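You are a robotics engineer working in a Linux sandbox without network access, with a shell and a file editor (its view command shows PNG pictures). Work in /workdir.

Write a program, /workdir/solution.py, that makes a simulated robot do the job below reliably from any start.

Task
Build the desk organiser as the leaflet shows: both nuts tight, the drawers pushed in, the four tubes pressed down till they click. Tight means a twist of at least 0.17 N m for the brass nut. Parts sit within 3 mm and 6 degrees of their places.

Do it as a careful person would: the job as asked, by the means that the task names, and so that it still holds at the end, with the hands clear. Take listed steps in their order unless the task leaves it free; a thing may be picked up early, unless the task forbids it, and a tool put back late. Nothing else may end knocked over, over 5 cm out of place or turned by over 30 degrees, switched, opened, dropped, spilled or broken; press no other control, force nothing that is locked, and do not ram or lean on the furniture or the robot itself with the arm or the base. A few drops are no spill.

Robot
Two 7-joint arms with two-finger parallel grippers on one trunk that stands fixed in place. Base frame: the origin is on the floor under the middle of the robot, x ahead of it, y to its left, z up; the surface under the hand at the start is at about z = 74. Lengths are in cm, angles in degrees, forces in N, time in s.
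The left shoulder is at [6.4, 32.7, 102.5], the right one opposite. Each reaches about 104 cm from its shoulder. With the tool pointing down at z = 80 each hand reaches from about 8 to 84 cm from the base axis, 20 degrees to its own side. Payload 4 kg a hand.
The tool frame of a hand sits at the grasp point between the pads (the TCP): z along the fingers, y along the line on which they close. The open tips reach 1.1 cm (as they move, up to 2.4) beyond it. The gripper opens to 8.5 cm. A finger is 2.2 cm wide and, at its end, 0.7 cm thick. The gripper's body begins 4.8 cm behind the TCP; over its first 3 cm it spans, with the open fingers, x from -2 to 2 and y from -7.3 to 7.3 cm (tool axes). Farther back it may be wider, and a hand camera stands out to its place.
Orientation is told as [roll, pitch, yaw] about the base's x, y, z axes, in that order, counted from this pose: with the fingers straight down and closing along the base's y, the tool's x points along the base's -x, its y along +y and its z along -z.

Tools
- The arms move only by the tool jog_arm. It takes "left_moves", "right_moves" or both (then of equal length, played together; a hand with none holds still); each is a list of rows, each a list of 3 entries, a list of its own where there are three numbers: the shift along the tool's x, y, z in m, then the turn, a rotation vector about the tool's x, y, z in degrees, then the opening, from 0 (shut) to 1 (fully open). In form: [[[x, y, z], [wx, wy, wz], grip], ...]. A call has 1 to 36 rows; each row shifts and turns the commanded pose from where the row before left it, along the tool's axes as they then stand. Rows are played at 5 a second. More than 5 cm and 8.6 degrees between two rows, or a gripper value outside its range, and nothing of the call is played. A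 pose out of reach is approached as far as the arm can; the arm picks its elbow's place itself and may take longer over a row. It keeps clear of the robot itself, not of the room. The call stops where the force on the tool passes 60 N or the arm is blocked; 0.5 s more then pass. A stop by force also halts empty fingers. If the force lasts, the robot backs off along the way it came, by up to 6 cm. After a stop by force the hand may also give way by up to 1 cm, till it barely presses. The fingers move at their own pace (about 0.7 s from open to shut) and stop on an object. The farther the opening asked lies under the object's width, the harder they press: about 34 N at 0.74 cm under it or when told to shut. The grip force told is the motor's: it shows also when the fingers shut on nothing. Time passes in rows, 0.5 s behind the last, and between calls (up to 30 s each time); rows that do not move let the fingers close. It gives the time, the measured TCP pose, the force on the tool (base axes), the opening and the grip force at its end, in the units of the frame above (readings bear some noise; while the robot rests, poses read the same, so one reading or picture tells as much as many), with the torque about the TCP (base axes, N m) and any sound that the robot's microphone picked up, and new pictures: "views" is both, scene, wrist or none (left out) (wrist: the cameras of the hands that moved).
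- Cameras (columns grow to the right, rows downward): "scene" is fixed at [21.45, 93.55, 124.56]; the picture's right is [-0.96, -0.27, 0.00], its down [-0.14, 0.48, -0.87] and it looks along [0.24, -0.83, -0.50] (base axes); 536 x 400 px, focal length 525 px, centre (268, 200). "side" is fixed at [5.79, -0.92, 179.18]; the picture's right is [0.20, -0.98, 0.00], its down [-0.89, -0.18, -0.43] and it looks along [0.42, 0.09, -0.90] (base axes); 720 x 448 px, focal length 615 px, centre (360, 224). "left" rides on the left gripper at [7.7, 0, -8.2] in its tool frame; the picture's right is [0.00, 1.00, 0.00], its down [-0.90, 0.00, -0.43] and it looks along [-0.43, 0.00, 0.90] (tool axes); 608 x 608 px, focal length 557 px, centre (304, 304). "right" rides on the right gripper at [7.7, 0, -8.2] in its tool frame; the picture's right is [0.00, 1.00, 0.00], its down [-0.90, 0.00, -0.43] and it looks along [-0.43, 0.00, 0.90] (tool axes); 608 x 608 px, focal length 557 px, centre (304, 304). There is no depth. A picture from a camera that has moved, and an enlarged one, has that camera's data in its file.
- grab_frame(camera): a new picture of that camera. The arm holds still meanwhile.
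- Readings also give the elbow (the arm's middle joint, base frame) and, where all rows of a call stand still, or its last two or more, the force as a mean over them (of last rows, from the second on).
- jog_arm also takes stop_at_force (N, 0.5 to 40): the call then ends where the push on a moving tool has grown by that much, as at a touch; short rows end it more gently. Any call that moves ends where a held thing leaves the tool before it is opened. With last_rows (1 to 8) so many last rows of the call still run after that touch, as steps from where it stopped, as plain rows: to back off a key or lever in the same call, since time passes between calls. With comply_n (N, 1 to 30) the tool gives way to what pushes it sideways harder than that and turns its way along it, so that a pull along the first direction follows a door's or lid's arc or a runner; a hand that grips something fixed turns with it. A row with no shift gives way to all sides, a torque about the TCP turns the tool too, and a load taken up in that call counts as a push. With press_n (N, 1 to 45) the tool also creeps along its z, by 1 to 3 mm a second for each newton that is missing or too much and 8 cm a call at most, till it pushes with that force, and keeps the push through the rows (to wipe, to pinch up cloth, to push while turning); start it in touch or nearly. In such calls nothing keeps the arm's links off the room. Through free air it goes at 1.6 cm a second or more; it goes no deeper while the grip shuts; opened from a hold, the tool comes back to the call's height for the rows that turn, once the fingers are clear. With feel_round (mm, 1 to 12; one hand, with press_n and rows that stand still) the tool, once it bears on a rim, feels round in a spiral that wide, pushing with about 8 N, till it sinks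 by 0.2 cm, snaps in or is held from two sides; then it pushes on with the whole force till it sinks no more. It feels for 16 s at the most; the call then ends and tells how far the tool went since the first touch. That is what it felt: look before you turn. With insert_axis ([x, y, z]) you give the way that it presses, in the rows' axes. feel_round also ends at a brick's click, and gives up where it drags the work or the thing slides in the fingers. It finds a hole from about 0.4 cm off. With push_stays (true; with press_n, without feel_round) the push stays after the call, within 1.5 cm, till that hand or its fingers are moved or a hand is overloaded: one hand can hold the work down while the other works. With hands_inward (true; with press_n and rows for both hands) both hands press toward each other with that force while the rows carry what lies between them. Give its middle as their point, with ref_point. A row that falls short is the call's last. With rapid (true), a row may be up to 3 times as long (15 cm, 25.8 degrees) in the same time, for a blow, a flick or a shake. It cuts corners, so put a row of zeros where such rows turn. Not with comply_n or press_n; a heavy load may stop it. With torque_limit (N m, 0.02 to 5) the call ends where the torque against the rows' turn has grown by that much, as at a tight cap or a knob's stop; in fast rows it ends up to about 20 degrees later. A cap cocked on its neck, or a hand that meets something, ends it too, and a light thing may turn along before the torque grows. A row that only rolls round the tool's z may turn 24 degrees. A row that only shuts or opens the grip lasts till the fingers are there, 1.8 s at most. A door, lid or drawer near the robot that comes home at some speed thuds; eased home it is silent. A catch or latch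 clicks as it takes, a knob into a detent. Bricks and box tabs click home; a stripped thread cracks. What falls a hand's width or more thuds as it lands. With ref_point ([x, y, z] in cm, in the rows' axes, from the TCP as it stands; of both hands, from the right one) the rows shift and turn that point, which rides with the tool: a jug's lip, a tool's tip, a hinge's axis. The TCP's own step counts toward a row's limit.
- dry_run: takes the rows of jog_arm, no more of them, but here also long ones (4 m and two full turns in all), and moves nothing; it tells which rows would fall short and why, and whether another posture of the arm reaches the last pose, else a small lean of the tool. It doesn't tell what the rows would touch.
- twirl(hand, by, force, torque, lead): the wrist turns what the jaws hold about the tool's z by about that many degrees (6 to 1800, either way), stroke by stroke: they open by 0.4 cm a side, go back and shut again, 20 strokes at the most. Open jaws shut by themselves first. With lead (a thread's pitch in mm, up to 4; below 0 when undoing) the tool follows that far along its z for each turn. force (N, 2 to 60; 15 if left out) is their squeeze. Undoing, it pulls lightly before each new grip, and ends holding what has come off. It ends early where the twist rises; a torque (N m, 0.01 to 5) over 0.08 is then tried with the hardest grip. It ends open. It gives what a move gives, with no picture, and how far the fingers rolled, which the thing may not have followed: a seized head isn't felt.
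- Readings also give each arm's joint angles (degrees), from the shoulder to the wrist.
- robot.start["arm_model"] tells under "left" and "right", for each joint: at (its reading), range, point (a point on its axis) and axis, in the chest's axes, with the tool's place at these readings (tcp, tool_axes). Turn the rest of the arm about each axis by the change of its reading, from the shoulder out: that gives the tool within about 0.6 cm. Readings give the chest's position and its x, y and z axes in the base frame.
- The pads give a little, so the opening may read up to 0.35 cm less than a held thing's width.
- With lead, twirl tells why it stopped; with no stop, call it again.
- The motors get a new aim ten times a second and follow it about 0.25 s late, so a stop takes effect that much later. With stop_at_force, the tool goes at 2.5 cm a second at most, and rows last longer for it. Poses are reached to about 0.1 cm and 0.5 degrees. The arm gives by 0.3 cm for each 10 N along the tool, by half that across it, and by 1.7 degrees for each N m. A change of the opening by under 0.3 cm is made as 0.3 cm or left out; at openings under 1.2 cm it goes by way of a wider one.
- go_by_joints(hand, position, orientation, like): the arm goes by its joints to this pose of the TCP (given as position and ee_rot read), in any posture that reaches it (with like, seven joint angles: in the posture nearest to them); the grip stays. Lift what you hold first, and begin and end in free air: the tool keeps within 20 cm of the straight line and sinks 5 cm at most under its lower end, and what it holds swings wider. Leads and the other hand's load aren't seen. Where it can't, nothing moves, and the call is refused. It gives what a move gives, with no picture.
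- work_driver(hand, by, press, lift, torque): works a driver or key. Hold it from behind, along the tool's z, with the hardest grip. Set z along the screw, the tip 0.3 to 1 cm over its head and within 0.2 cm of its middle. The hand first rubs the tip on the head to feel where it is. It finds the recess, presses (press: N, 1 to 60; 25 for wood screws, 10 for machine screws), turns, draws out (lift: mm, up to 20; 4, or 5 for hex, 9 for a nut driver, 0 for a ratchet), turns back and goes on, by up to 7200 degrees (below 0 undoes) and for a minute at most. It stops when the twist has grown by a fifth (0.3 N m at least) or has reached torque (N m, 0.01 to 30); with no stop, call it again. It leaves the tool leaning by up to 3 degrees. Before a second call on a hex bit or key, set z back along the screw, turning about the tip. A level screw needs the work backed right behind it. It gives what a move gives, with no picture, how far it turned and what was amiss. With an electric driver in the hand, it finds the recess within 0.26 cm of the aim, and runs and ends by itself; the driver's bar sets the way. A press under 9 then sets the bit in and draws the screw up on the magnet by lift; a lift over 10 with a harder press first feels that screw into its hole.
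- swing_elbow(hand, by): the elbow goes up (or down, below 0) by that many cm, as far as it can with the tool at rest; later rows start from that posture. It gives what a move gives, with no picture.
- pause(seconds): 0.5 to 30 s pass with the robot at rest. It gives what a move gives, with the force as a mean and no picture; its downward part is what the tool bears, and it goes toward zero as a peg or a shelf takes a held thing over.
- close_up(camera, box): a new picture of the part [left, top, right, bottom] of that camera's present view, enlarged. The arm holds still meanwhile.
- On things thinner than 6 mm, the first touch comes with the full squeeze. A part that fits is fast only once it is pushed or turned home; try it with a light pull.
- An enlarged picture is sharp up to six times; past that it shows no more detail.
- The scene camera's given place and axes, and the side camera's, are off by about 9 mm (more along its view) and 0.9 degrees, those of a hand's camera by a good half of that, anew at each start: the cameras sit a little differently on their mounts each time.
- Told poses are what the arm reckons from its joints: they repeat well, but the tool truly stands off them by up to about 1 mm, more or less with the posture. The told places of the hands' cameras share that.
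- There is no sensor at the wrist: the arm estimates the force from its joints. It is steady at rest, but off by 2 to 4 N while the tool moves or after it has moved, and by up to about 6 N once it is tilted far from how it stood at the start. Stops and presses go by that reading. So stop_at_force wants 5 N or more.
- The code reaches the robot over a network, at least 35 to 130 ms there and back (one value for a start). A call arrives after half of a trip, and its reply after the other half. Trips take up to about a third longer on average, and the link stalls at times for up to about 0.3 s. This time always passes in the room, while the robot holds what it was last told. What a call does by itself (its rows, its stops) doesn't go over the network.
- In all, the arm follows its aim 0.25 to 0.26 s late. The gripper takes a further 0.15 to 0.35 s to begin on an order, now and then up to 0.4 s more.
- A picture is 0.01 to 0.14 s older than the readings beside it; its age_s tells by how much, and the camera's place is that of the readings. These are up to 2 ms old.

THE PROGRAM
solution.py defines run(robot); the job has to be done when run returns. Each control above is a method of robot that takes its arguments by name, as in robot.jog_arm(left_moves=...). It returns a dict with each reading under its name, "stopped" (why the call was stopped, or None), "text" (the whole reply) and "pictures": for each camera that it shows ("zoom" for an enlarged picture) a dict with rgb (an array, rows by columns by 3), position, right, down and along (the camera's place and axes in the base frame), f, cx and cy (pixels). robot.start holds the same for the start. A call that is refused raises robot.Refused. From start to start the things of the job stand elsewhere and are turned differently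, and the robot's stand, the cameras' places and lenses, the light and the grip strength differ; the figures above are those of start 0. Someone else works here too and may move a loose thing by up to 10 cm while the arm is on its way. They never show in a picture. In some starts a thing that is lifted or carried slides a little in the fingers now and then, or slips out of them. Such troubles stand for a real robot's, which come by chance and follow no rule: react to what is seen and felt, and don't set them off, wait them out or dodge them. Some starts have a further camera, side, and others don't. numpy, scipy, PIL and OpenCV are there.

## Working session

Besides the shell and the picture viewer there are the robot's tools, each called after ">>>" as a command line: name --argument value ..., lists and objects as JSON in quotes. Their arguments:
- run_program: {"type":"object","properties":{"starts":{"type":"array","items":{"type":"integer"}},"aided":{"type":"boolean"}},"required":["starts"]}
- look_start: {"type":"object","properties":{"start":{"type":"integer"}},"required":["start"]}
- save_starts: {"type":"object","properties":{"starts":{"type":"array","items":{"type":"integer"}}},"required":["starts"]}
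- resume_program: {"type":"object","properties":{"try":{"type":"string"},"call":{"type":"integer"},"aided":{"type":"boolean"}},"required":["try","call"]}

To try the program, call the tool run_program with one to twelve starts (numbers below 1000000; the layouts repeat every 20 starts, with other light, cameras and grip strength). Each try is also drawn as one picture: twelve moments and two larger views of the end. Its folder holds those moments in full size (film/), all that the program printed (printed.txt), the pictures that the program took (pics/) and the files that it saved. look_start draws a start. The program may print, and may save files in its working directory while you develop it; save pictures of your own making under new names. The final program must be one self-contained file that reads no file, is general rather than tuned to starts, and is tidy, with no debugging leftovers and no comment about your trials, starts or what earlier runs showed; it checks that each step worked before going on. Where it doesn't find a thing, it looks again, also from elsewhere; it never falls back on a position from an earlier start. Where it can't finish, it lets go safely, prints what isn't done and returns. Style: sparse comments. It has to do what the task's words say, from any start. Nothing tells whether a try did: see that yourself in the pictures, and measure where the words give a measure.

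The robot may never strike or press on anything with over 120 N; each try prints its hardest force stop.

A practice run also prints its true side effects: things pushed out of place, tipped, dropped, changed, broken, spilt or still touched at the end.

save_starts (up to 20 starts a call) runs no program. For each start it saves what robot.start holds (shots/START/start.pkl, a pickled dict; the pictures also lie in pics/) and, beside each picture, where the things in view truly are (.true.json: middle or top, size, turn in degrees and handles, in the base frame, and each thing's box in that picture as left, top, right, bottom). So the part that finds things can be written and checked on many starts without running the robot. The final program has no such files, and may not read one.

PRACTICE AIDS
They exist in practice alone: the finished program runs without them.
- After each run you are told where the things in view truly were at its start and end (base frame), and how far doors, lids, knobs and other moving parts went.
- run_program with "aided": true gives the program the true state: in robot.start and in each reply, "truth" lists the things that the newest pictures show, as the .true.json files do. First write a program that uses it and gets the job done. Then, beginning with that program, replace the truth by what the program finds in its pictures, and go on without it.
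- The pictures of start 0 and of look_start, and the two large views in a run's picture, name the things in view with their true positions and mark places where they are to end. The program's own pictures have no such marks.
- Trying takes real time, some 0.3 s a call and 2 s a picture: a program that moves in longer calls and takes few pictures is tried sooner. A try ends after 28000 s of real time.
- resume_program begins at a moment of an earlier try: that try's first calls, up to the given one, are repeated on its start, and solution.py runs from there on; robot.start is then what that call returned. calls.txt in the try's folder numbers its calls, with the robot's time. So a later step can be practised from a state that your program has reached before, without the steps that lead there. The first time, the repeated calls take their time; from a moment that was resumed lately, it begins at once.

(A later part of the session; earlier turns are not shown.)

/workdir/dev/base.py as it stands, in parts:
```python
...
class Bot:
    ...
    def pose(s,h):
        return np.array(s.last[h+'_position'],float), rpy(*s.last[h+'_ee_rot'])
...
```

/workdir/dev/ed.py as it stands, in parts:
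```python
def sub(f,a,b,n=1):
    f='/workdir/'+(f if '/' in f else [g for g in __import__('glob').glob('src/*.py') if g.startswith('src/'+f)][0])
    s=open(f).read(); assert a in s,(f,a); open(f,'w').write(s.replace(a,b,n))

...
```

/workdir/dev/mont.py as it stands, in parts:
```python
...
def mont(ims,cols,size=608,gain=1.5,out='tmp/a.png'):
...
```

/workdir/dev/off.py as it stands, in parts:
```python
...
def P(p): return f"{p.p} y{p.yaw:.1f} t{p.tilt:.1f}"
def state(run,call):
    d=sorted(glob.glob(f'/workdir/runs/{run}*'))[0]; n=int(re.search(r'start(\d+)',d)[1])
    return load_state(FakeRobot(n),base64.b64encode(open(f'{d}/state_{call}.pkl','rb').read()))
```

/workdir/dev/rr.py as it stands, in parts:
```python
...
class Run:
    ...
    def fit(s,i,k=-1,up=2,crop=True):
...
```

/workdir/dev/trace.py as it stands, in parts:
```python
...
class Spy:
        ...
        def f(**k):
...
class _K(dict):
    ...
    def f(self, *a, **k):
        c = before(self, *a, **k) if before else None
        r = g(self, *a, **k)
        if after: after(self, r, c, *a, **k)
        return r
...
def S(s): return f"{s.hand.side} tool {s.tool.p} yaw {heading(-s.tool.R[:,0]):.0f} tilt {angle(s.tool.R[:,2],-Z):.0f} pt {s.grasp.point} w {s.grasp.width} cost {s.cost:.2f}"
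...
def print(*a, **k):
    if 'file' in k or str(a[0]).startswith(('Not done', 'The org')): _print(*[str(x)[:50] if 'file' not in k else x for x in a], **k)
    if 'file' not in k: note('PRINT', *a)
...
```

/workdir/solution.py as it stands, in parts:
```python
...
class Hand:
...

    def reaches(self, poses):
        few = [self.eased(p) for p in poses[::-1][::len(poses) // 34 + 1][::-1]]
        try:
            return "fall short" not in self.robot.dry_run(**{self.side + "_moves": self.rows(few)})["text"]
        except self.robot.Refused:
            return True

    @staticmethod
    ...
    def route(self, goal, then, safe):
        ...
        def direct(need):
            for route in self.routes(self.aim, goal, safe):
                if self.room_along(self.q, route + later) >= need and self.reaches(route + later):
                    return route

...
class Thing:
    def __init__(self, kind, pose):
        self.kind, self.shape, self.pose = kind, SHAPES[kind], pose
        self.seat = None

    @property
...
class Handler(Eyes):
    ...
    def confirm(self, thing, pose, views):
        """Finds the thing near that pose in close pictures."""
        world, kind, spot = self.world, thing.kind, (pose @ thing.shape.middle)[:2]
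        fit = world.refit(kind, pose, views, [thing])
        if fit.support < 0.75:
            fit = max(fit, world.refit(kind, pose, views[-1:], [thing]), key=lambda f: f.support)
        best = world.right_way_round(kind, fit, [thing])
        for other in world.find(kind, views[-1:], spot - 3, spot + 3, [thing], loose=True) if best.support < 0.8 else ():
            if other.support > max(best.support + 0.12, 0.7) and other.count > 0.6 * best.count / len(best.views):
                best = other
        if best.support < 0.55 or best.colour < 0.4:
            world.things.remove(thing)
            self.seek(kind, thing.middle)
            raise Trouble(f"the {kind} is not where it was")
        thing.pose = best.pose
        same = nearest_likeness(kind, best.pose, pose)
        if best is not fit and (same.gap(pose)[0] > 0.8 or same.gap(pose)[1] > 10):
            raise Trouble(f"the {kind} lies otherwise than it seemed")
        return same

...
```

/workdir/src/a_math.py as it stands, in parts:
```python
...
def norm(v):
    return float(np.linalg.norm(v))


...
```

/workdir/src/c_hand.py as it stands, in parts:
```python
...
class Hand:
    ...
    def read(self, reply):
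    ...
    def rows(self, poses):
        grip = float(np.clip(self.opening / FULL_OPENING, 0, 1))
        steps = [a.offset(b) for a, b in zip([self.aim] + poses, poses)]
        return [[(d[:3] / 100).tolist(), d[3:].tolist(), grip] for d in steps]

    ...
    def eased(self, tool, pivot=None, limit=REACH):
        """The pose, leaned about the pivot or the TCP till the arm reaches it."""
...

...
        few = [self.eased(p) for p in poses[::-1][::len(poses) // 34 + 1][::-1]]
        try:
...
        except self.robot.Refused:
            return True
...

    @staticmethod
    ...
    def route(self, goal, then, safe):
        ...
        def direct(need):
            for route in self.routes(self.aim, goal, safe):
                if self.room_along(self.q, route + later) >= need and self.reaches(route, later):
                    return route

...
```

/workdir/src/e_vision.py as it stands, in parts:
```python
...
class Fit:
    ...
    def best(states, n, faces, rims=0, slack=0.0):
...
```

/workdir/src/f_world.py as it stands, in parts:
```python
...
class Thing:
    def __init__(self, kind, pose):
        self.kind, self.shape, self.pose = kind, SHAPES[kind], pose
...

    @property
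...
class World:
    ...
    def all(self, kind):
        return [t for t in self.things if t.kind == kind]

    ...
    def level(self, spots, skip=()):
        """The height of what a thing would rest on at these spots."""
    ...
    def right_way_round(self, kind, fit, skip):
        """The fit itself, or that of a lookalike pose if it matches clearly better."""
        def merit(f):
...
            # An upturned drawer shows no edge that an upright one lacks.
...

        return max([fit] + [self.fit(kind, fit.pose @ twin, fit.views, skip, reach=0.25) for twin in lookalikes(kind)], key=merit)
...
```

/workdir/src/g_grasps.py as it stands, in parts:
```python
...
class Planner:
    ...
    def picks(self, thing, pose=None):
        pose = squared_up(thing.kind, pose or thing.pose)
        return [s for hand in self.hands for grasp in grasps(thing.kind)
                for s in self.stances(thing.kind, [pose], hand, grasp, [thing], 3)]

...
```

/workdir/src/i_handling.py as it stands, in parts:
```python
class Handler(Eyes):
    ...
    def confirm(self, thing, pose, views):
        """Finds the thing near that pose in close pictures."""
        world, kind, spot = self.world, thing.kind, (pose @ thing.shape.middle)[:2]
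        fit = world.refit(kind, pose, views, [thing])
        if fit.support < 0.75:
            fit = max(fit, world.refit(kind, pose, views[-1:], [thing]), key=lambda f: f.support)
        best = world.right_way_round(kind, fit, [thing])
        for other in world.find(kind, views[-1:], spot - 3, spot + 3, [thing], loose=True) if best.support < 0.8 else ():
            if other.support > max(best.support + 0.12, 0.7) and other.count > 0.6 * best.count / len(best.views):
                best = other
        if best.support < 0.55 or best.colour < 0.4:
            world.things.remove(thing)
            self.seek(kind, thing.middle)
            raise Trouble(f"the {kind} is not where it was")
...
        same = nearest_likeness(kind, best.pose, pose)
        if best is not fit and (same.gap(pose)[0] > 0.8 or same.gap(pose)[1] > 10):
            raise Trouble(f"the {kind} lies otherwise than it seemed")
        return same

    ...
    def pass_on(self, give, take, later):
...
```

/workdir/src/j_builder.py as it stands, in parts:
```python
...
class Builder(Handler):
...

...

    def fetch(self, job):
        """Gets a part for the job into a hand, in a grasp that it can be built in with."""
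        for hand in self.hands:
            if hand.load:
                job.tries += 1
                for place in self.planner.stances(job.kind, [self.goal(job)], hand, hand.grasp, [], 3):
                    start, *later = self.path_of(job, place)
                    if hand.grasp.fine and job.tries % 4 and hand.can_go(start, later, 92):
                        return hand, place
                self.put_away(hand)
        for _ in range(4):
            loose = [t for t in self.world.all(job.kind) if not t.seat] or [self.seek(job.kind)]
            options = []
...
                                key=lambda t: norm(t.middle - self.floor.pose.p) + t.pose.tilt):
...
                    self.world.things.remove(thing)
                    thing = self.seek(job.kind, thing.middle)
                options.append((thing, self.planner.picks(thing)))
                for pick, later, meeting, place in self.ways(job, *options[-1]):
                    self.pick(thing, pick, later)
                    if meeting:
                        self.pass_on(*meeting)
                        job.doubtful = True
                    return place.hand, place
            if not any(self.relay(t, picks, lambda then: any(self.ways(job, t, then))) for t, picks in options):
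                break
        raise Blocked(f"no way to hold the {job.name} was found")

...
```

```bash
cd /workdir && cat dev/trace.py dev/make.sh dev/resume.sh dev/ed.py dev/rr.py dev/off.py dev/sm.py dev/lg.sh; ls runs | tail -12; du -sh runs; df -h . | tail -1
```

```text
# ---- dev only ----
import pickle, time, traceback, os
np.set_printoptions(precision=2, suppress=True, linewidth=200)
LOG = open('log.txt', 'w')
T0 = time.process_time()
NOW = {'t': 0, 'calls': 0, 'pic': 0}
def note(*a):
    print(f"[{NOW['t']:.0f} c{NOW['calls']} cpu{time.process_time()-T0:.0f}]", *a, file=LOG, flush=True)
def P(p): return f"{p.p} y{p.yaw:.1f} t{p.tilt:.1f}"
class Spy:
    def __init__(s, r): s.r = r; s.start = r.start; s.Refused = r.Refused
    def __getattr__(s, name):
        def f(**k):
            NOW['calls'] += 1
            try: r = getattr(s.r, name)(**k)
            except s.r.Refused as e:
                note('REFUSED', name, e); raise
            NOW['t'] = r.get('t', NOW['t']) or NOW['t']
            side = k.get('hand') or ('left' if 'left_moves' in k else 'right')
            extra = [l for l in r['text'].split('\n') if l.strip() and not l.startswith(('stops so far', 't:', 'left_', 'right_', 'chest', 'left joints', 'right joints'))]
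            extra = [l.replace("the force on the tool changed by as much as was asked; the commanded pose now lies on the row's line, as far along as the tool got", 'FORCE') for l in extra]
            opts = {a: b for a, b in k.items() if not a.endswith('_moves') and a not in ('like', 'position', 'orientation', 'hand')}
            if name == 'grab_frame': pass
            elif name == 'dry_run':
                if 'fall short' in r['text']: note('    dry', side, r['text'][:150].replace('\n', ' '))
            else:
                n = len(k.get(side + '_moves', []))
                note('   ' + ('!' if opts or extra else ' '), name[:5], side[0], n, opts or '', np.array(r[side + '_position']), np.array(r[side + '_ee_rot']), 'F', np.array(r[side + '_force']), 'w', r[side + '_width'], r[side + '_finger_force'],
                     'q', np.round(r[side + '_joint angles']).astype(int) if name != 'jog_arm' or n > 8 else '', extra or '')
            return r
        return f
VIEWS = []
_look = Hand.look
def look(self):
    v = _look(self); v.n = NOW['pic'] = len(VIEWS)
    VIEWS.append(dict(side=self.side, tool=(v.tool.p, v.tool.R), width=self.width, call=NOW['calls'], f=v.f, t=NOW['t']))
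    cv2.imwrite(f'v{v.n:03d}.png', v.rgb[..., ::-1]); note('  look', v.n, self.side, P(v.tool))
    return v
Hand.look = look
class _K(dict):
    def __missing__(s, k): return 'organiser'
KINDS = _K({id(s): k for k, s in SHAPES.items()})
FITS = []
def keep(fit, tag, before=None):
    FITS.append(dict(tag=tag, kind=KINDS[id(fit.shape)], pose=(fit.pose.p, fit.pose.R), views=[v.n for v in fit.views], cams=[(v.camera.p, v.camera.R) for v in fit.views], q=fit.quality, before=before and (before.p, before.R), members=[(KINDS[id(s)], p.p, p.R) for s, p in fit.shape.members],
                     blockers=[(KINDS[id(s)] if id(s) in KINDS else round(2 * s.prisms[5].outline[:, 0].min(), 1), p.p, p.R, m) for s, p, m in fit.blockers]))
    note('  FIT', len(FITS) - 1, tag, KINDS[id(fit.shape)], [v.n for v in fit.views], P(fit.pose), f'q{fit.quality:.2f} s{fit.support:.2f} c{fit.colour:.2f} n{fit.count}', '' if before is None else f'd{before.offset(fit.pose)}')
def wrapm(cls, name, after=None, before=None):
    if not hasattr(cls, name): return
    g = getattr(cls, name)
    def f(self, *a, **k):
        c = before(self, *a, **k) if before else None
        r = g(self, *a, **k)
        if after: after(self, r, c, *a, **k)
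        return r
    setattr(cls, name, f)
INFIND = [0]
def _b(s, *a, **k): INFIND[0] += 1
def _a(s, r, c, kind, *a, **k):
    INFIND[0] -= 1
    for f in r: keep(f, 'find')
    if not r: note('  find', kind, 'nothing')
wrapm(World, 'find', _a, _b)
wrapm(World, 'fit', lambda s, r, c, kind, pose, *a, **k: INFIND[0] or keep(r, 'fit', pose))
def _a2(s, r, c, kind, pose, *a, **k):
    INFIND[0] -= 1; INFIND[0] or keep(r, 'refit', pose)
wrapm(World, 'refit', _a2, _b)
def _a3(s, r, c, kind, fit, *a, **k):
    INFIND[0] -= 1
    if r is not fit and not INFIND[0]: keep(r, 'TWIN', fit.pose)
wrapm(World, 'right_way_round', _a3, _b)
def _a4(s, r, c, *a, **k):
    INFIND[0] -= 1; f = min(BASES, key=lambda f: norm(f.pose.offset(s.floor.pose))); keep(f, 'base', c)
BASES = []
def _b4(s, *a, **k):
    INFIND[0] += 1; BASES.clear(); return s.floor.pose
_fix = Builder.fix_base
def fix_base(s, view):
    c = _b4(s)
    try: _fix(s, view)
    except Lost:
        INFIND[0] -= 1; keep(BASES[0], 'base', c); raise
    _a4(s, None, c)
Builder.fix_base = fix_base
RECENT = []
wrapm(Fit, '__init__', lambda s, r, c, *a, **k: (RECENT.append(s), RECENT.__delitem__(slice(0, -8))))
def _held(s, r, c, hand, view, *a, **k):
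    f = min(RECENT, key=lambda f: norm((hand.pose @ hand.held).offset(f.pose)))
    keep(f, 'SLID' if r else 'held', hand.pose @ c); note('     in tool', Pose(hand.held @ hand.grasp.point).p, turn_of(hand.held.R @ hand.grasp.tool.R), [round(g.support, 2) for g in RECENT[-5:]])
wrapm(Builder, 'feel_hold', _held, lambda s, hand, *a, **k: hand.held)
wrapm(World, 'fit_organiser', lambda s, r, c, pose, *a, **k: BASES.append(r) if INFIND[0] else keep(r, 'base', pose))
wrapm(Builder, 'measure', lambda s, r, c, job, *a: note('     off', job.name, r[1].p, turn_of(r[1].R)))
wrapm(Builder, 'aim', lambda s, r, c, *a: note('     goal', r.p))
def U(p): return p and (p.p.tolist(), p.R.tolist())
def save_state(s):
    st = dict(table=s.world.table, spare=list(s.spare), things=[(t.kind, U(t.pose), U(t.seat)) for t in s.world.things],
              jobs=[s.world.things.index(j.thing) if j.thing in s.world.things else None for j in s.jobs], done=[(j.done, j.turned) for j in s.jobs],
              hands=[(U(h.mount), list(h.white), U(h.aim), h.opening) for h in s.hands], model=s.robot.start['arm_model'])
    pickle.dump(st, open(f"state_{NOW['calls']}.pkl", 'wb'))
def load_state(robot, blob):
    import base64
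    st = pickle.loads(base64.b64decode(blob)); V = lambda u: u and Pose(*u)
    robot.start['arm_model'] = st['model']
    s = Builder(robot); s.world.table, s.spare = st['table'], np.array(st['spare'])
    for k, p, seat in st['things']: s.world.add(k, V(p)).seat = V(seat)
    s.floor, s.deck = s.world.all('floor')[0], s.world.all('deck')[0]; s.floor.seat = Pose()
    for j, i, d in zip(s.jobs, st['jobs'], st['done']): j.thing, (j.done, j.turned) = (None if i is None else s.world.things[i]), (d if isinstance(d, tuple) else (d, 0))
    for j in s.jobs: j.checked = bool(j.thing)
    for h, (m, w, aim, o) in zip(s.hands, st['hands']): h.mount, h.white, h.aim, h.opening = V(m), np.array(w), V(aim), o
    return s
wrapm(Builder, 'install', None, lambda s, job: (note('=== JOB', job.name), save_state(s)))
wrapm(Hand, 'wiggle', None, lambda s, r, d: note(' WIGGLE', r, round(d, 2)))
def S(s): return f"{s.hand.side} tool {s.tool.p} yaw {heading(-s.tool.R[:,0]):.0f} tilt {angle(s.tool.R[:,2],-Z):.0f} pt {s.grasp.point} w {s.grasp.width} cost {s.cost:.2f}"
wrapm(Builder, 'pick', None, lambda s, t, st, *a: note(' PICK', t.kind, S(st)))
wrapm(Builder, 'build_in', None, lambda s, h, st, *a: note(' PLACE', S(st)))
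wrapm(Builder, 'set_down', None, lambda s, h, st=None, *a: note(' SETDOWN', st and S(st)))
wrapm(Builder, 'pass_on', None, lambda s, a, b, *c: note(' PASS', S(a), '->', S(b)))
_cal = calibrate
def calibrate(m, v, t):
    r = _cal(m, v, t); note('CAL', CAMERA.offset(r[0]), [P(p) for p in r[1]], r[2]); return r
_print = print
def print(*a, **k):
    if 'file' in k or str(a[0]).startswith(('Not done', 'The org')): _print(*[str(x)[:50] if 'file' not in k else x for x in a], **k)
    if 'file' not in k: note('PRINT', *a)
_init = Builder.__init__
B = []
def init(self, robot):
    _init(self, robot); B.append(self)
Builder.__init__ = init
_run = run
def run(robot):
    try: (DEV if 'DEV' in globals() else _run)(Spy(robot))
    except Exception:
        note(traceback.format_exc()); _print(traceback.format_exc().strip().split('\n')[-1])
    finally:
        note('END'); pickle.dump(dict(views=VIEWS, fits=FITS, mounts={h.side: (h.mount.p, h.mount.R, h.white) for h in B[0].hands}), open('trace.pkl', 'wb'))
#!/bin/bash
# make.sh [final | extra dev files]
cd /workdir
if [ "$1" = final ]; then cat src/*.py > solution.py; else cat src/*.py dev/trace.py "$@" > solution.py; fi
python -m py_compile solution.py
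#!/bin/bash
# resume.sh RUNPREFIX CALL [extra.py]: solution.py that goes on from a saved state
cd /workdir
f=$(ls runs/$1*/state_$2.pkl | head -1)
{ echo "BLOB = '$(base64 -w0 $f)'"; if [ -n "$3" ]; then cat $3; else echo "def DEV(robot):
    NOW['calls'] = $2
    b = load_state(robot, BLOB); b.assemble(); b.leave()"; fi; } > tmp/_res.py
dev/make.sh tmp/_res.py
def sub(f,a,b,n=1):
    f='/workdir/'+(f if '/' in f else [g for g in __import__('glob').glob('src/*.py') if g.startswith('src/'+f)][0])
    s=open(f).read(); assert a in s,(f,a); open(f,'w').write(s.replace(a,b,n))

def cut(f,a,b,new):
    import glob
    f=[g for g in glob.glob('/workdir/src/*.py') if g.startswith('/workdir/src/'+f)][0]; s=open(f).read(); i=s.index(a); j=s.index(b,i+1) if b else len(s)
    open(f,'w').write(s[:i]+new+s[j:])
# load a run: R=load('runs/006_start0'); R.view(n)
exec(open('/workdir/dev/lib.py').read())
from PIL import Image
class Run:
    def __init__(s,d):
        if not d.startswith('runs'): d=sorted(glob.glob(f'/workdir/runs/{d}*'))[0]
        s.d=d; s.t=pickle.load(open(d+'/trace.pkl','rb'))
    def view(s,n):
        v=s.t['views'][n]; p,R,white=s.t['mounts'][v['side']]
        tool=Pose(*v['tool']); ax=tool.R@CAMERA.R
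        rgb=np.array(Image.open(f'{s.d}/v{n:03d}.png').convert('RGB'))
        w=View(dict(rgb=rgb,right=ax[:,0],down=ax[:,1],along=ax[:,2],f=v['f'],cx=304,cy=304),tool.p,Pose(p,R),v['width'],white); w.n=n; w.side=v['side']
        return w
    def fit(s,i,k=-1,up=2,crop=True):
        f=s.t['fits'][i]; v=s.view(f['views'][k]); v.camera=Pose(*f['cams'][k]); pose=Pose(*f['pose'])
        shape=SHAPES.get(f['kind'])
        if shape is None:
            ms=[(k,SHAPES[k],Pose(p,R)) for k,p,R in f['members']]; pl=("floor", "wall", "deck", "cheek", "divider")
            shape=Assembly([m[1:] for m in ms if m[0] in pl],[m[1:] for m in ms if m[0] not in pl]); shape.corners=shape.edges[:,:3]
        im=overlay(v,[(shape,pose)],[(SHAPES.get(k) or gripper(k),Pose(p,R),m) for k,p,R,m in f['blockers']],up)
        if crop:
            u=v.project(pose@shape.corners)*up; a=np.clip(u.min(0)-30,0,608*up).astype(int); b=np.clip(u.max(0)+30,0,608*up).astype(int)
            if (b-a).min()>10: im=im[a[1]:b[1],a[0]:b[0]]
        return (f"{i} {f['tag']} {f['kind']} q{f['q']:.2f}",im)
# offline: B=state('015_start104',174) gives a Builder on a fake robot
exec(open('/workdir/dev/rr.py').read())
import base64,re
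class FakeRobot:
    class Refused(Exception): pass
    def __init__(s,n): s.start=pickle.load(open(f'/workdir/shots/{n%20}/start.pkl','rb'))
_t=open('/workdir/dev/trace.py').read()
exec(_t[_t.index('def load_state'):_t.index("wrapm(Builder, 'install'")])
exec(_t[_t.index('def S(s)'):_t.index("wrapm(Builder, 'pick'")])
def P(p): return f"{p.p} y{p.yaw:.1f} t{p.tilt:.1f}"
def state(run,call):
    d=sorted(glob.glob(f'/workdir/runs/{run}*'))[0]; n=int(re.search(r'start(\d+)',d)[1])
    return load_state(FakeRobot(n),base64.b64encode(open(f'{d}/state_{call}.pkl','rb').read()))
# sm.py RUN [-v] [-n MAXERR]: very brief log; without -v only the jobs with something unusual
import sys,glob,re
V='-v' in sys.argv; N=int(sys.argv[sys.argv.index('-n')+1]) if '-n' in sys.argv else 4
for d in sorted(glob.glob(f'/workdir/runs/{sys.argv[1]}*')):
    jobs=[['survey:',False,[]]]; last=''; errs=0
    for l in open(d+'/log.txt'):
        j=jobs[-1]; out=j[2]
        m=re.match(r'\[(\d+) c(\d+) cpu(\d+)\] *(.*)',l)
        if not m:
            if re.match(r'\S*(Error|Trouble|Lost|Dropped)',l) or (l.startswith('  File') and ', in f' not in l): out.append(l.strip().replace('File "solution.py", ','')[:150]); j[1]=True
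            continue
        t,c,cpu,x=m.groups(); x=re.sub(r' +',' ',x).replace('[ ','[').replace(' ]',']')
        if x.startswith('END'): last+=f' END {t}s cpu{cpu}'
        elif x.startswith(('PRINT Not done','PRINT The org')): last=x[6:50]
        elif errs>=N: continue
        elif x.startswith('==='): jobs.append([f'[c{c}] {x[8:]}:',False,[]])
        elif x.startswith(('PICK','PLACE','SETDOWN')): m=re.match(r'(\w+) .*?(left|right) .*yaw (\S+) tilt (\d+).*cost (\S+)',x); out.append(f'{m[1].lower()}({m[2][0]} y{m[3]} t{m[4]} c{m[5]})' if m else x[:30])
        elif x.startswith('WIGGLE'): out.append('wig'+x.split()[1]); j[1]=True
        elif x.startswith('PASS'): out.append('PASS')
        elif x.startswith('PRINT'): out.append(f'!!c{c} {x[6:].split(": ",1)[-1]} |'); j[1]=True; errs+=1
        elif x.startswith('FIT'):
            m=re.match(r'FIT (\d+) (\w+) (\w+) .* q(\S+) s(\S+) c(\S+) n(\d+)',x)
            if m[3]=='nut' and m[2]=='refit' and float(re.search(r' t(\S+) q',x)[1])>150 and float(m[5])<0.7: continue
            if m[2]=='SLID' or float(m[5])<0.7 or (float(m[6])<0.6 and m[2]!='base'):
                if not (out and out[-1].startswith('<') and len(out)>1 and out[-2].startswith('<')): out.append(f'<{m[1]} {m[2]} {m[3][:5]} s{m[5]} c{m[6]} n{m[7]}>')
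                j[1]=True
        elif x.startswith('off'):
            v=[float(a) for a in re.findall(r'-?\d+\.\d*',x)]
            if V or (abs(v[1])>0.12 or max(map(abs,v[3:]))>1.5 or ('drawer' not in x and abs(v[0])>0.16) or ('nut' not in x and abs(v[2])>0.15)): out.append('off'+x[x.index('['):]); j[1]=True
        elif 'twirl' in x[:10]: m=re.search(r"'torque': ([\d.]+).*rolled: (\S+)'",x); out.append(f"tw{m[2][:-2]}"+('T' if 'rose' in x else '')+(x[x.index('stopped'):][:80] if 'stopped' in x and 'rose to the torque' not in x else ''))
        elif 'go_by' in x[:10]: out.append('J')
        elif 'feel_round' in x: out.append('FEEL'+''.join(re.findall(r'touch: (\[.*?\])',x))); j[1]=True
        elif 'heard' in x: h=re.findall(r"heard: ([^']*)",x)[0]; out.append(h.upper()); j[1]|=h!='snap'
        elif "['" in x and 'FORCE' not in x: out.append(x[x.index("['"):][:100]); j[1]=True
        elif x.startswith('REFUSED'): out.append('REF')
    print('#',d.split('/')[-1],last)
    for n,u,o in jobs:
        if u or V: print('  ',n,' '.join(o))
#!/bin/bash
# lg.sh RUN FROMCALL TOCALL: log between calls (ALL=1: plain moves too)
f=$(ls -d /workdir/runs/$1* | tail -1)/log.txt
awk -v a="$2" -v b="$3" '{c=substr($2,2)+0} /^\[/{p=(c>=a&&c<=b)} p' $f | sed -E 's/^\[[0-9]+ (c[0-9]+) cpu[0-9]+\]/\1/; s/ +/ /g; s/\[ /[/g; s/ \]/]/g; s/ q $//; s/ q +$//; s/stop_at_force/saf/; s/jog_a //' | if [ -z "$ALL" ]; then grep -vE '^c[0-9]+ ([lr] [0-9]+ |look )'; else cat; fi | cut -c1-${W:-250}
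021_start122
021_start125
021_start138
021_start148
022_start127
022_start130
022_start132
022_start133
022_start144
022_start146
022_start157
022_start158
4.0G	runs
/dev/vda        252G  5.6G   76G   7% /
```

```bash
cd /workdir && cat > tmp/e1.py <<'EOF'
exec(open('dev/ed.py').read())
sub('f', "        self.seat = None\n", "        self.seat, self.seen_close = None, False\n")
sub('f', '''        def merit(f):
            # An upturned drawer shows no edge that an upright one lacks.
            return f.quality + 0.15 * f.marks + 0.03 * (f is fit) - 0.13 * (kind == "drawer" and f.pose.tilt > 150)
''', '''        def merit(f):
            corners = f.pose @ f.shape.corners
            sunk = self.level((f.pose @ f.shape.middle)[None, :2], skip)[0] - corners[:, 2].min() if kind == "nut" else 0
            # An upturned drawer shows no edge that an upright one lacks.
            upturned = kind == "drawer" and f.pose.tilt > 150
            return f.quality + 0.15 * f.marks + 0.03 * (f is fit) - 0.13 * upturned - 0.6 * np.clip(sunk - 0.15, 0, 0.3)
''')
sub('i', "        thing.pose = best.pose\n", "        thing.pose, thing.seen_close = best.pose, True\n")
sub('j', '''            options = []
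            for thing in sorted(loose, key=lambda t: norm(t.middle - self.floor.pose.p) + t.pose.tilt):
                if thing.pose.tilt > 10:
''', '''            options = []
            for thing in sorted([t for t in loose if self.on_site(t)] or loose,
                                key=lambda t: norm(t.middle - self.floor.pose.p) + t.pose.tilt):
                if thing.pose.tilt > 10 and not thing.seen_close:
''')
sub('j', '''    def fetch(self, job):
''', '''    def on_site(self, thing):
        """Whether a loose part lies on the organiser or before it, in the way of the next ones."""
        x, y, _ = self.floor.pose.inv @ thing.middle
        return -18 < x < 7 and abs(y) < 14.5

    def fetch(self, job):
''')
sub('c', '''    def reaches(self, poses):
        few = [self.eased(p) for p in poses[::-1][::len(poses) // 34 + 1][::-1]]
        try:
            return "fall short" not in self.robot.dry_run(**{self.side + "_moves": self.rows(few)})["text"]
        except self.robot.Refused:
            return True
''', '''    def reaches(self, route, later=()):
        """Asks the robot; the other arm will have left by the time of the later poses."""
        poses = [*route, *later]
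        few = [self.eased(p) for p in poses[::-1][::len(poses) // 34 + 1][::-1]]
        try:
            text = self.robot.dry_run(**{self.side + "_moves": self.rows(few)})["text"]
        except self.robot.Refused:
            return True
        return "fall short" not in text or (bool(later) and "other arm" in text and self.reaches(route))
''')
sub('c', "self.reaches(route + later)", "self.reaches(route, later)")
sub('j', '''                        self.pass_on(*meeting)
''', '''                        meeting[1].hand.shunned.append(meeting[1].tool)
                        self.pass_on(*meeting)
''') if False else None
EOF
python tmp/e1.py; grep -n "dry " runs/022_start132/log.txt | head -5; python dev/sm.py 022_start132 -n 12 | cut -c1-1500
```

```text
183:[357 c161 cpu76]     dry right right hand would fall short: row 12, 13, 14, 15, 16 (row 12: the arm would meet the other arm; short by 1.2 cm and 3.0 degrees; no clear posture reach
184:[357 c162 cpu76]     dry right right hand would fall short: row 12, 13, 14, 15, 16 (row 12: the arm would meet the other arm; short by 1.2 cm and 3.0 degrees; no clear posture reach
186:[366 c164 cpu76]     dry right right hand would fall short: row 12, 13, 14, 15, 16 (row 12: the arm would meet the other arm; short by 1.2 cm and 3.0 degrees; no clear posture reach
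188:[376 c166 cpu76]     dry right right hand would fall short: row 12, 13, 14, 15, 16 (row 12: the arm would meet the other arm; short by 1.2 cm and 3.0 degrees; no clear posture reach
190:[393 c168 cpu76]     dry right right hand would fall short: row 12, 13 (row 12: the arm would meet the other arm; short by 1.3 cm and 3.0 degrees; no clear posture reaches the last 
# 022_start132 Not done: middle wall, deck, left nut, right END 1596s cpu224
   survey: J ['[61.51 11.05 73.99] y0.0 t0.0', '[45.01 11.05 73.99] y0.0 t0.0'] 4 ['[61.54 11.08 74.02] y-0.0 t0.0', '[45.04 11.08 74.02] y0.0 t0.0'] 4 J J
   [c60] right wall: pick(l y2 t15 c1.18) place(l y-0 t15 c0.50) THUD !!c75 the wall slipped out of the fingers | pick(l y2 t15 c1.20) place(l y-0 t15 c0.50) wig0.15
   [c111] middle wall: pick(l y2 t0 c0.00) place(l y0 t0 c0.00) ['stopped in row 14 (left hand): the held thing left the tool; the commanded pose is now the measure !!c124 the wall slipped out of the fingers | pick(l y5 t7 c1.05) <33 refit wall s0.67 c0.95 n533> PASS J J J J J J !!c173 the right hand does not reach [42. -4. 101.] | setdown(l y5 t7 c1.06) pick(l y5 t7 c1.22) PASS J J J J J J !!c221 the right hand does not reach [45. -3. 100.] | setdown(l y5 t7 c1.54) J pick(l y4 t6 c1.67) PASS J J J J J J !!c273 the right hand does not reach [42. -4. 101.] | J pick(l y-49 t1 c3.97) J J PASS J J !!c323 the right hand does not reach [45. -3. 100.] | setdown(l y-49 t0 c3.96) J !!c356 no way to hold the middle wall was found |
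   [c356] left wall: J !!c377 no way to hold the left wall was found |
   [c377] middle wall: J J !!c399 no way to hold the middle wall was found |
   [c399] left wall: J !!c420 no way to hold the left wall was found |
   [c436] middle wall: !!c454 no way to hold the middle wall was found |
   [c454] left wall: J J J !!c477 no way to hold the left wall was found |
```

```bash
cd /workdir && cat tmp/t4.py; cat dev/lib.py; ls runs/022_start132/*.pkl; cat > tmp/t8.py <<'EOF'
exec(open('dev/off.py').read())
B=state('022_start132',377)
for t in B.world.things:
    if t.kind in('wall','floor','deck','leaflet','board'): print(t.kind,P(t.pose),bool(t.seat),t.middle)
for t in B.world.all('wall'):
    if not t.seat:
        ps=B.planner.picks(t); print(len(ps)); [print('  ',S(s)) for s in sorted(ps,key=lambda s:s.cost)[:6]]
EOF
dev/make.sh; python tmp/t8.py; dev/lg.sh 022_start132 323 380 | cut -c1-220 | head -50
```

```text
exec(open('dev/off.py').read())
def plan(run,call,name,n=2):
    B=state(run,call); job=[j for j in B.jobs if j.name==name][0]; t0=time.time()
    for t in [t for t in B.world.all(job.kind) if not t.seat]:
        for pick,later,meet,place in itertools.islice(B.ways(job,t,B.planner.picks(t)),n):
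            print(run,name,S(pick),'\n    ',meet and (S(meet[0]),S(meet[1])),'\n    ->',S(place),round(time.time()-t0,1))
plan('021_start138',482,'inner cheek',1)
plan('021_start120',400,'yellow tube',1)
plan('021_start125',370,'yellow tube',1)
import glob,pickle,sys,time,json
sys.path.insert(0,'/workdir/dev')
from mont import mont
exec(''.join(open(f).read() for f in sorted(glob.glob('/workdir/src/*.py'))))
np.set_printoptions(precision=2,suppress=True,linewidth=200)
def overlay(view,items,blockers=(),up=2,gain=1.4):
    im=cv2.resize(np.clip(view.rgb*gain,0,255).astype(np.uint8),None,fx=up,fy=up,interpolation=cv2.INTER_CUBIC)
    for shape,pose in items:
        e=view.visible_edges(shape,pose,blockers)
        for u in view.project(pose@e[:,:3]): cv2.circle(im,tuple(int(v) for v in np.round(((u+.5)*up-.5)*16)),18,(255,0,255),-1,cv2.LINE_AA,4)
    return im
runs/022_start132/state_111.pkl
runs/022_start132/state_356.pkl
runs/022_start132/state_377.pkl
runs/022_start132/state_399.pkl
runs/022_start132/state_436.pkl
runs/022_start132/state_454.pkl
runs/022_start132/state_477.pkl
runs/022_start132/state_494.pkl
runs/022_start132/state_60.pkl
runs/022_start132/trace.pkl
deck [45.04 11.08 74.02] y0.0 t0.0 False [45.04 11.08 77.97]
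floor [61.54 11.03 73.99] y0.0 t0.0 True [60.69 11.03 77.71]
leaflet [72.54 11.08 74.02] y0.0 t0.0 False [80.54 18.33 94.02]
board [56.45 39.4  74.  ] y2.1 t0.0 False [56.45 39.4  74.65]
board [ 54.1  -17.31  74.  ] y0.0 t0.0 False [ 54.1  -17.31  74.65]
wall [61.55  1.03 75.28] y0.0 t0.0 True [61.55  1.03 77.38]
wall [46.19 -1.97 75.12] y130.7 t88.5 False [47.78 -0.6  75.17]
wall [64.54 23.44 75.21] y-177.9 t98.4 False [64.47 25.51 74.9 ]
0
0
c323 dry right right hand would fall short: row 21, 22, 23 (row 21: the arm would meet the other arm; short by 1.3 cm and 11.0 degrees; no clear posture reaches the 
c323 PRINT middle wall: the right hand does not reach [45. -3. 100.]
c324 ! pause l 0 {'seconds': 0.5} [42.59 8.07 91.18] [-41.1 -20.7 -22.3] F [-0.3 -0.2 2.2] w 5.8 29.0 q [17 29 17 120 -69 59 -99] 
c325 ! pause r 0 {'seconds': 0.5} [40.05 -17.49 107.97] [44.9 0.5 -0.7] F [3.5 0.9 -1.6] w 2.39 0.1 q [-68 34 -87 106 -11 59 169] 
c326 SETDOWN left tool [45.89 1.41 76.85] yaw -49 tilt 0 pt [-2.8 0. 2.1] w 5.8 cost 3.96
c331 FIT 51 held wall [50] [46.14 -2.07 78.09] y-49.4 t89.9 q0.92 s0.94 c0.92 n194 d[-0. 0.01 -0. 0.08 0.07 -0.12]
c331 in tool [-0.03 -0. 1.69] [0.1 0.34 0.13] [0.94, 0.93, 0.55, 0.95, 0.51]
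c332 ! l 10 {'saf': 7} [45.94 1.46 76.94] [0.1 0.1 -49.2] F [-1.3 -1.1 1.1] w 5.8 29.1 q [53 48 25 94 -26 44 -148] 
c343 FIT 52 find wall [51, 52] [46.17 -1.97 75.21] y130.5 t90.2 q0.85 s0.85 c0.98 n564 
c346 go_by r 0 [40.04 -25.99 108.01] [0.2 0. 50.2] F [1.4 1.7 0.3] w 8.48 0.0 q [-12 7 -26 94 3 80 -144] 
c356 FIT 53 find wall [53, 54] [64.57 23.58 75.91] y-177.9 t109.4 q0.82 s0.83 c0.98 n502 
c356 PRINT middle wall: no way to hold the middle wall was found
c356 === JOB left wall
c365 FIT 54 find wall [55, 56] [46.19 -1.97 75.12] y130.7 t88.5 q0.88 s0.89 c0.99 n525 
c367 go_by r 0 [40.01 -25.99 108.01] [0.2 0.1 50.2] F [0.6 -1.1 1.1] w 8.48 0.0 q [-11 6 -25 94 3 80 -144] 
c377 FIT 55 find wall [57, 58] [64.54 23.44 75.21] y-177.9 t98.4 q0.71 s0.72 c0.97 n365 
c377 PRINT left wall: no way to hold the left wall was found
c377 === JOB middle wall
```

```bash
cd /workdir && cat > tmp/t9.py <<'EOF'
exec(open('dev/rr.py').read())
R=Run('022_start132')
mont([R.fit(53,0,1,False),R.fit(53,1,1,False),R.fit(55,0,1,False),R.fit(54,1,1,False)],2,560)
EOF
python tmp/t9.py
```

```text
(no output)
```

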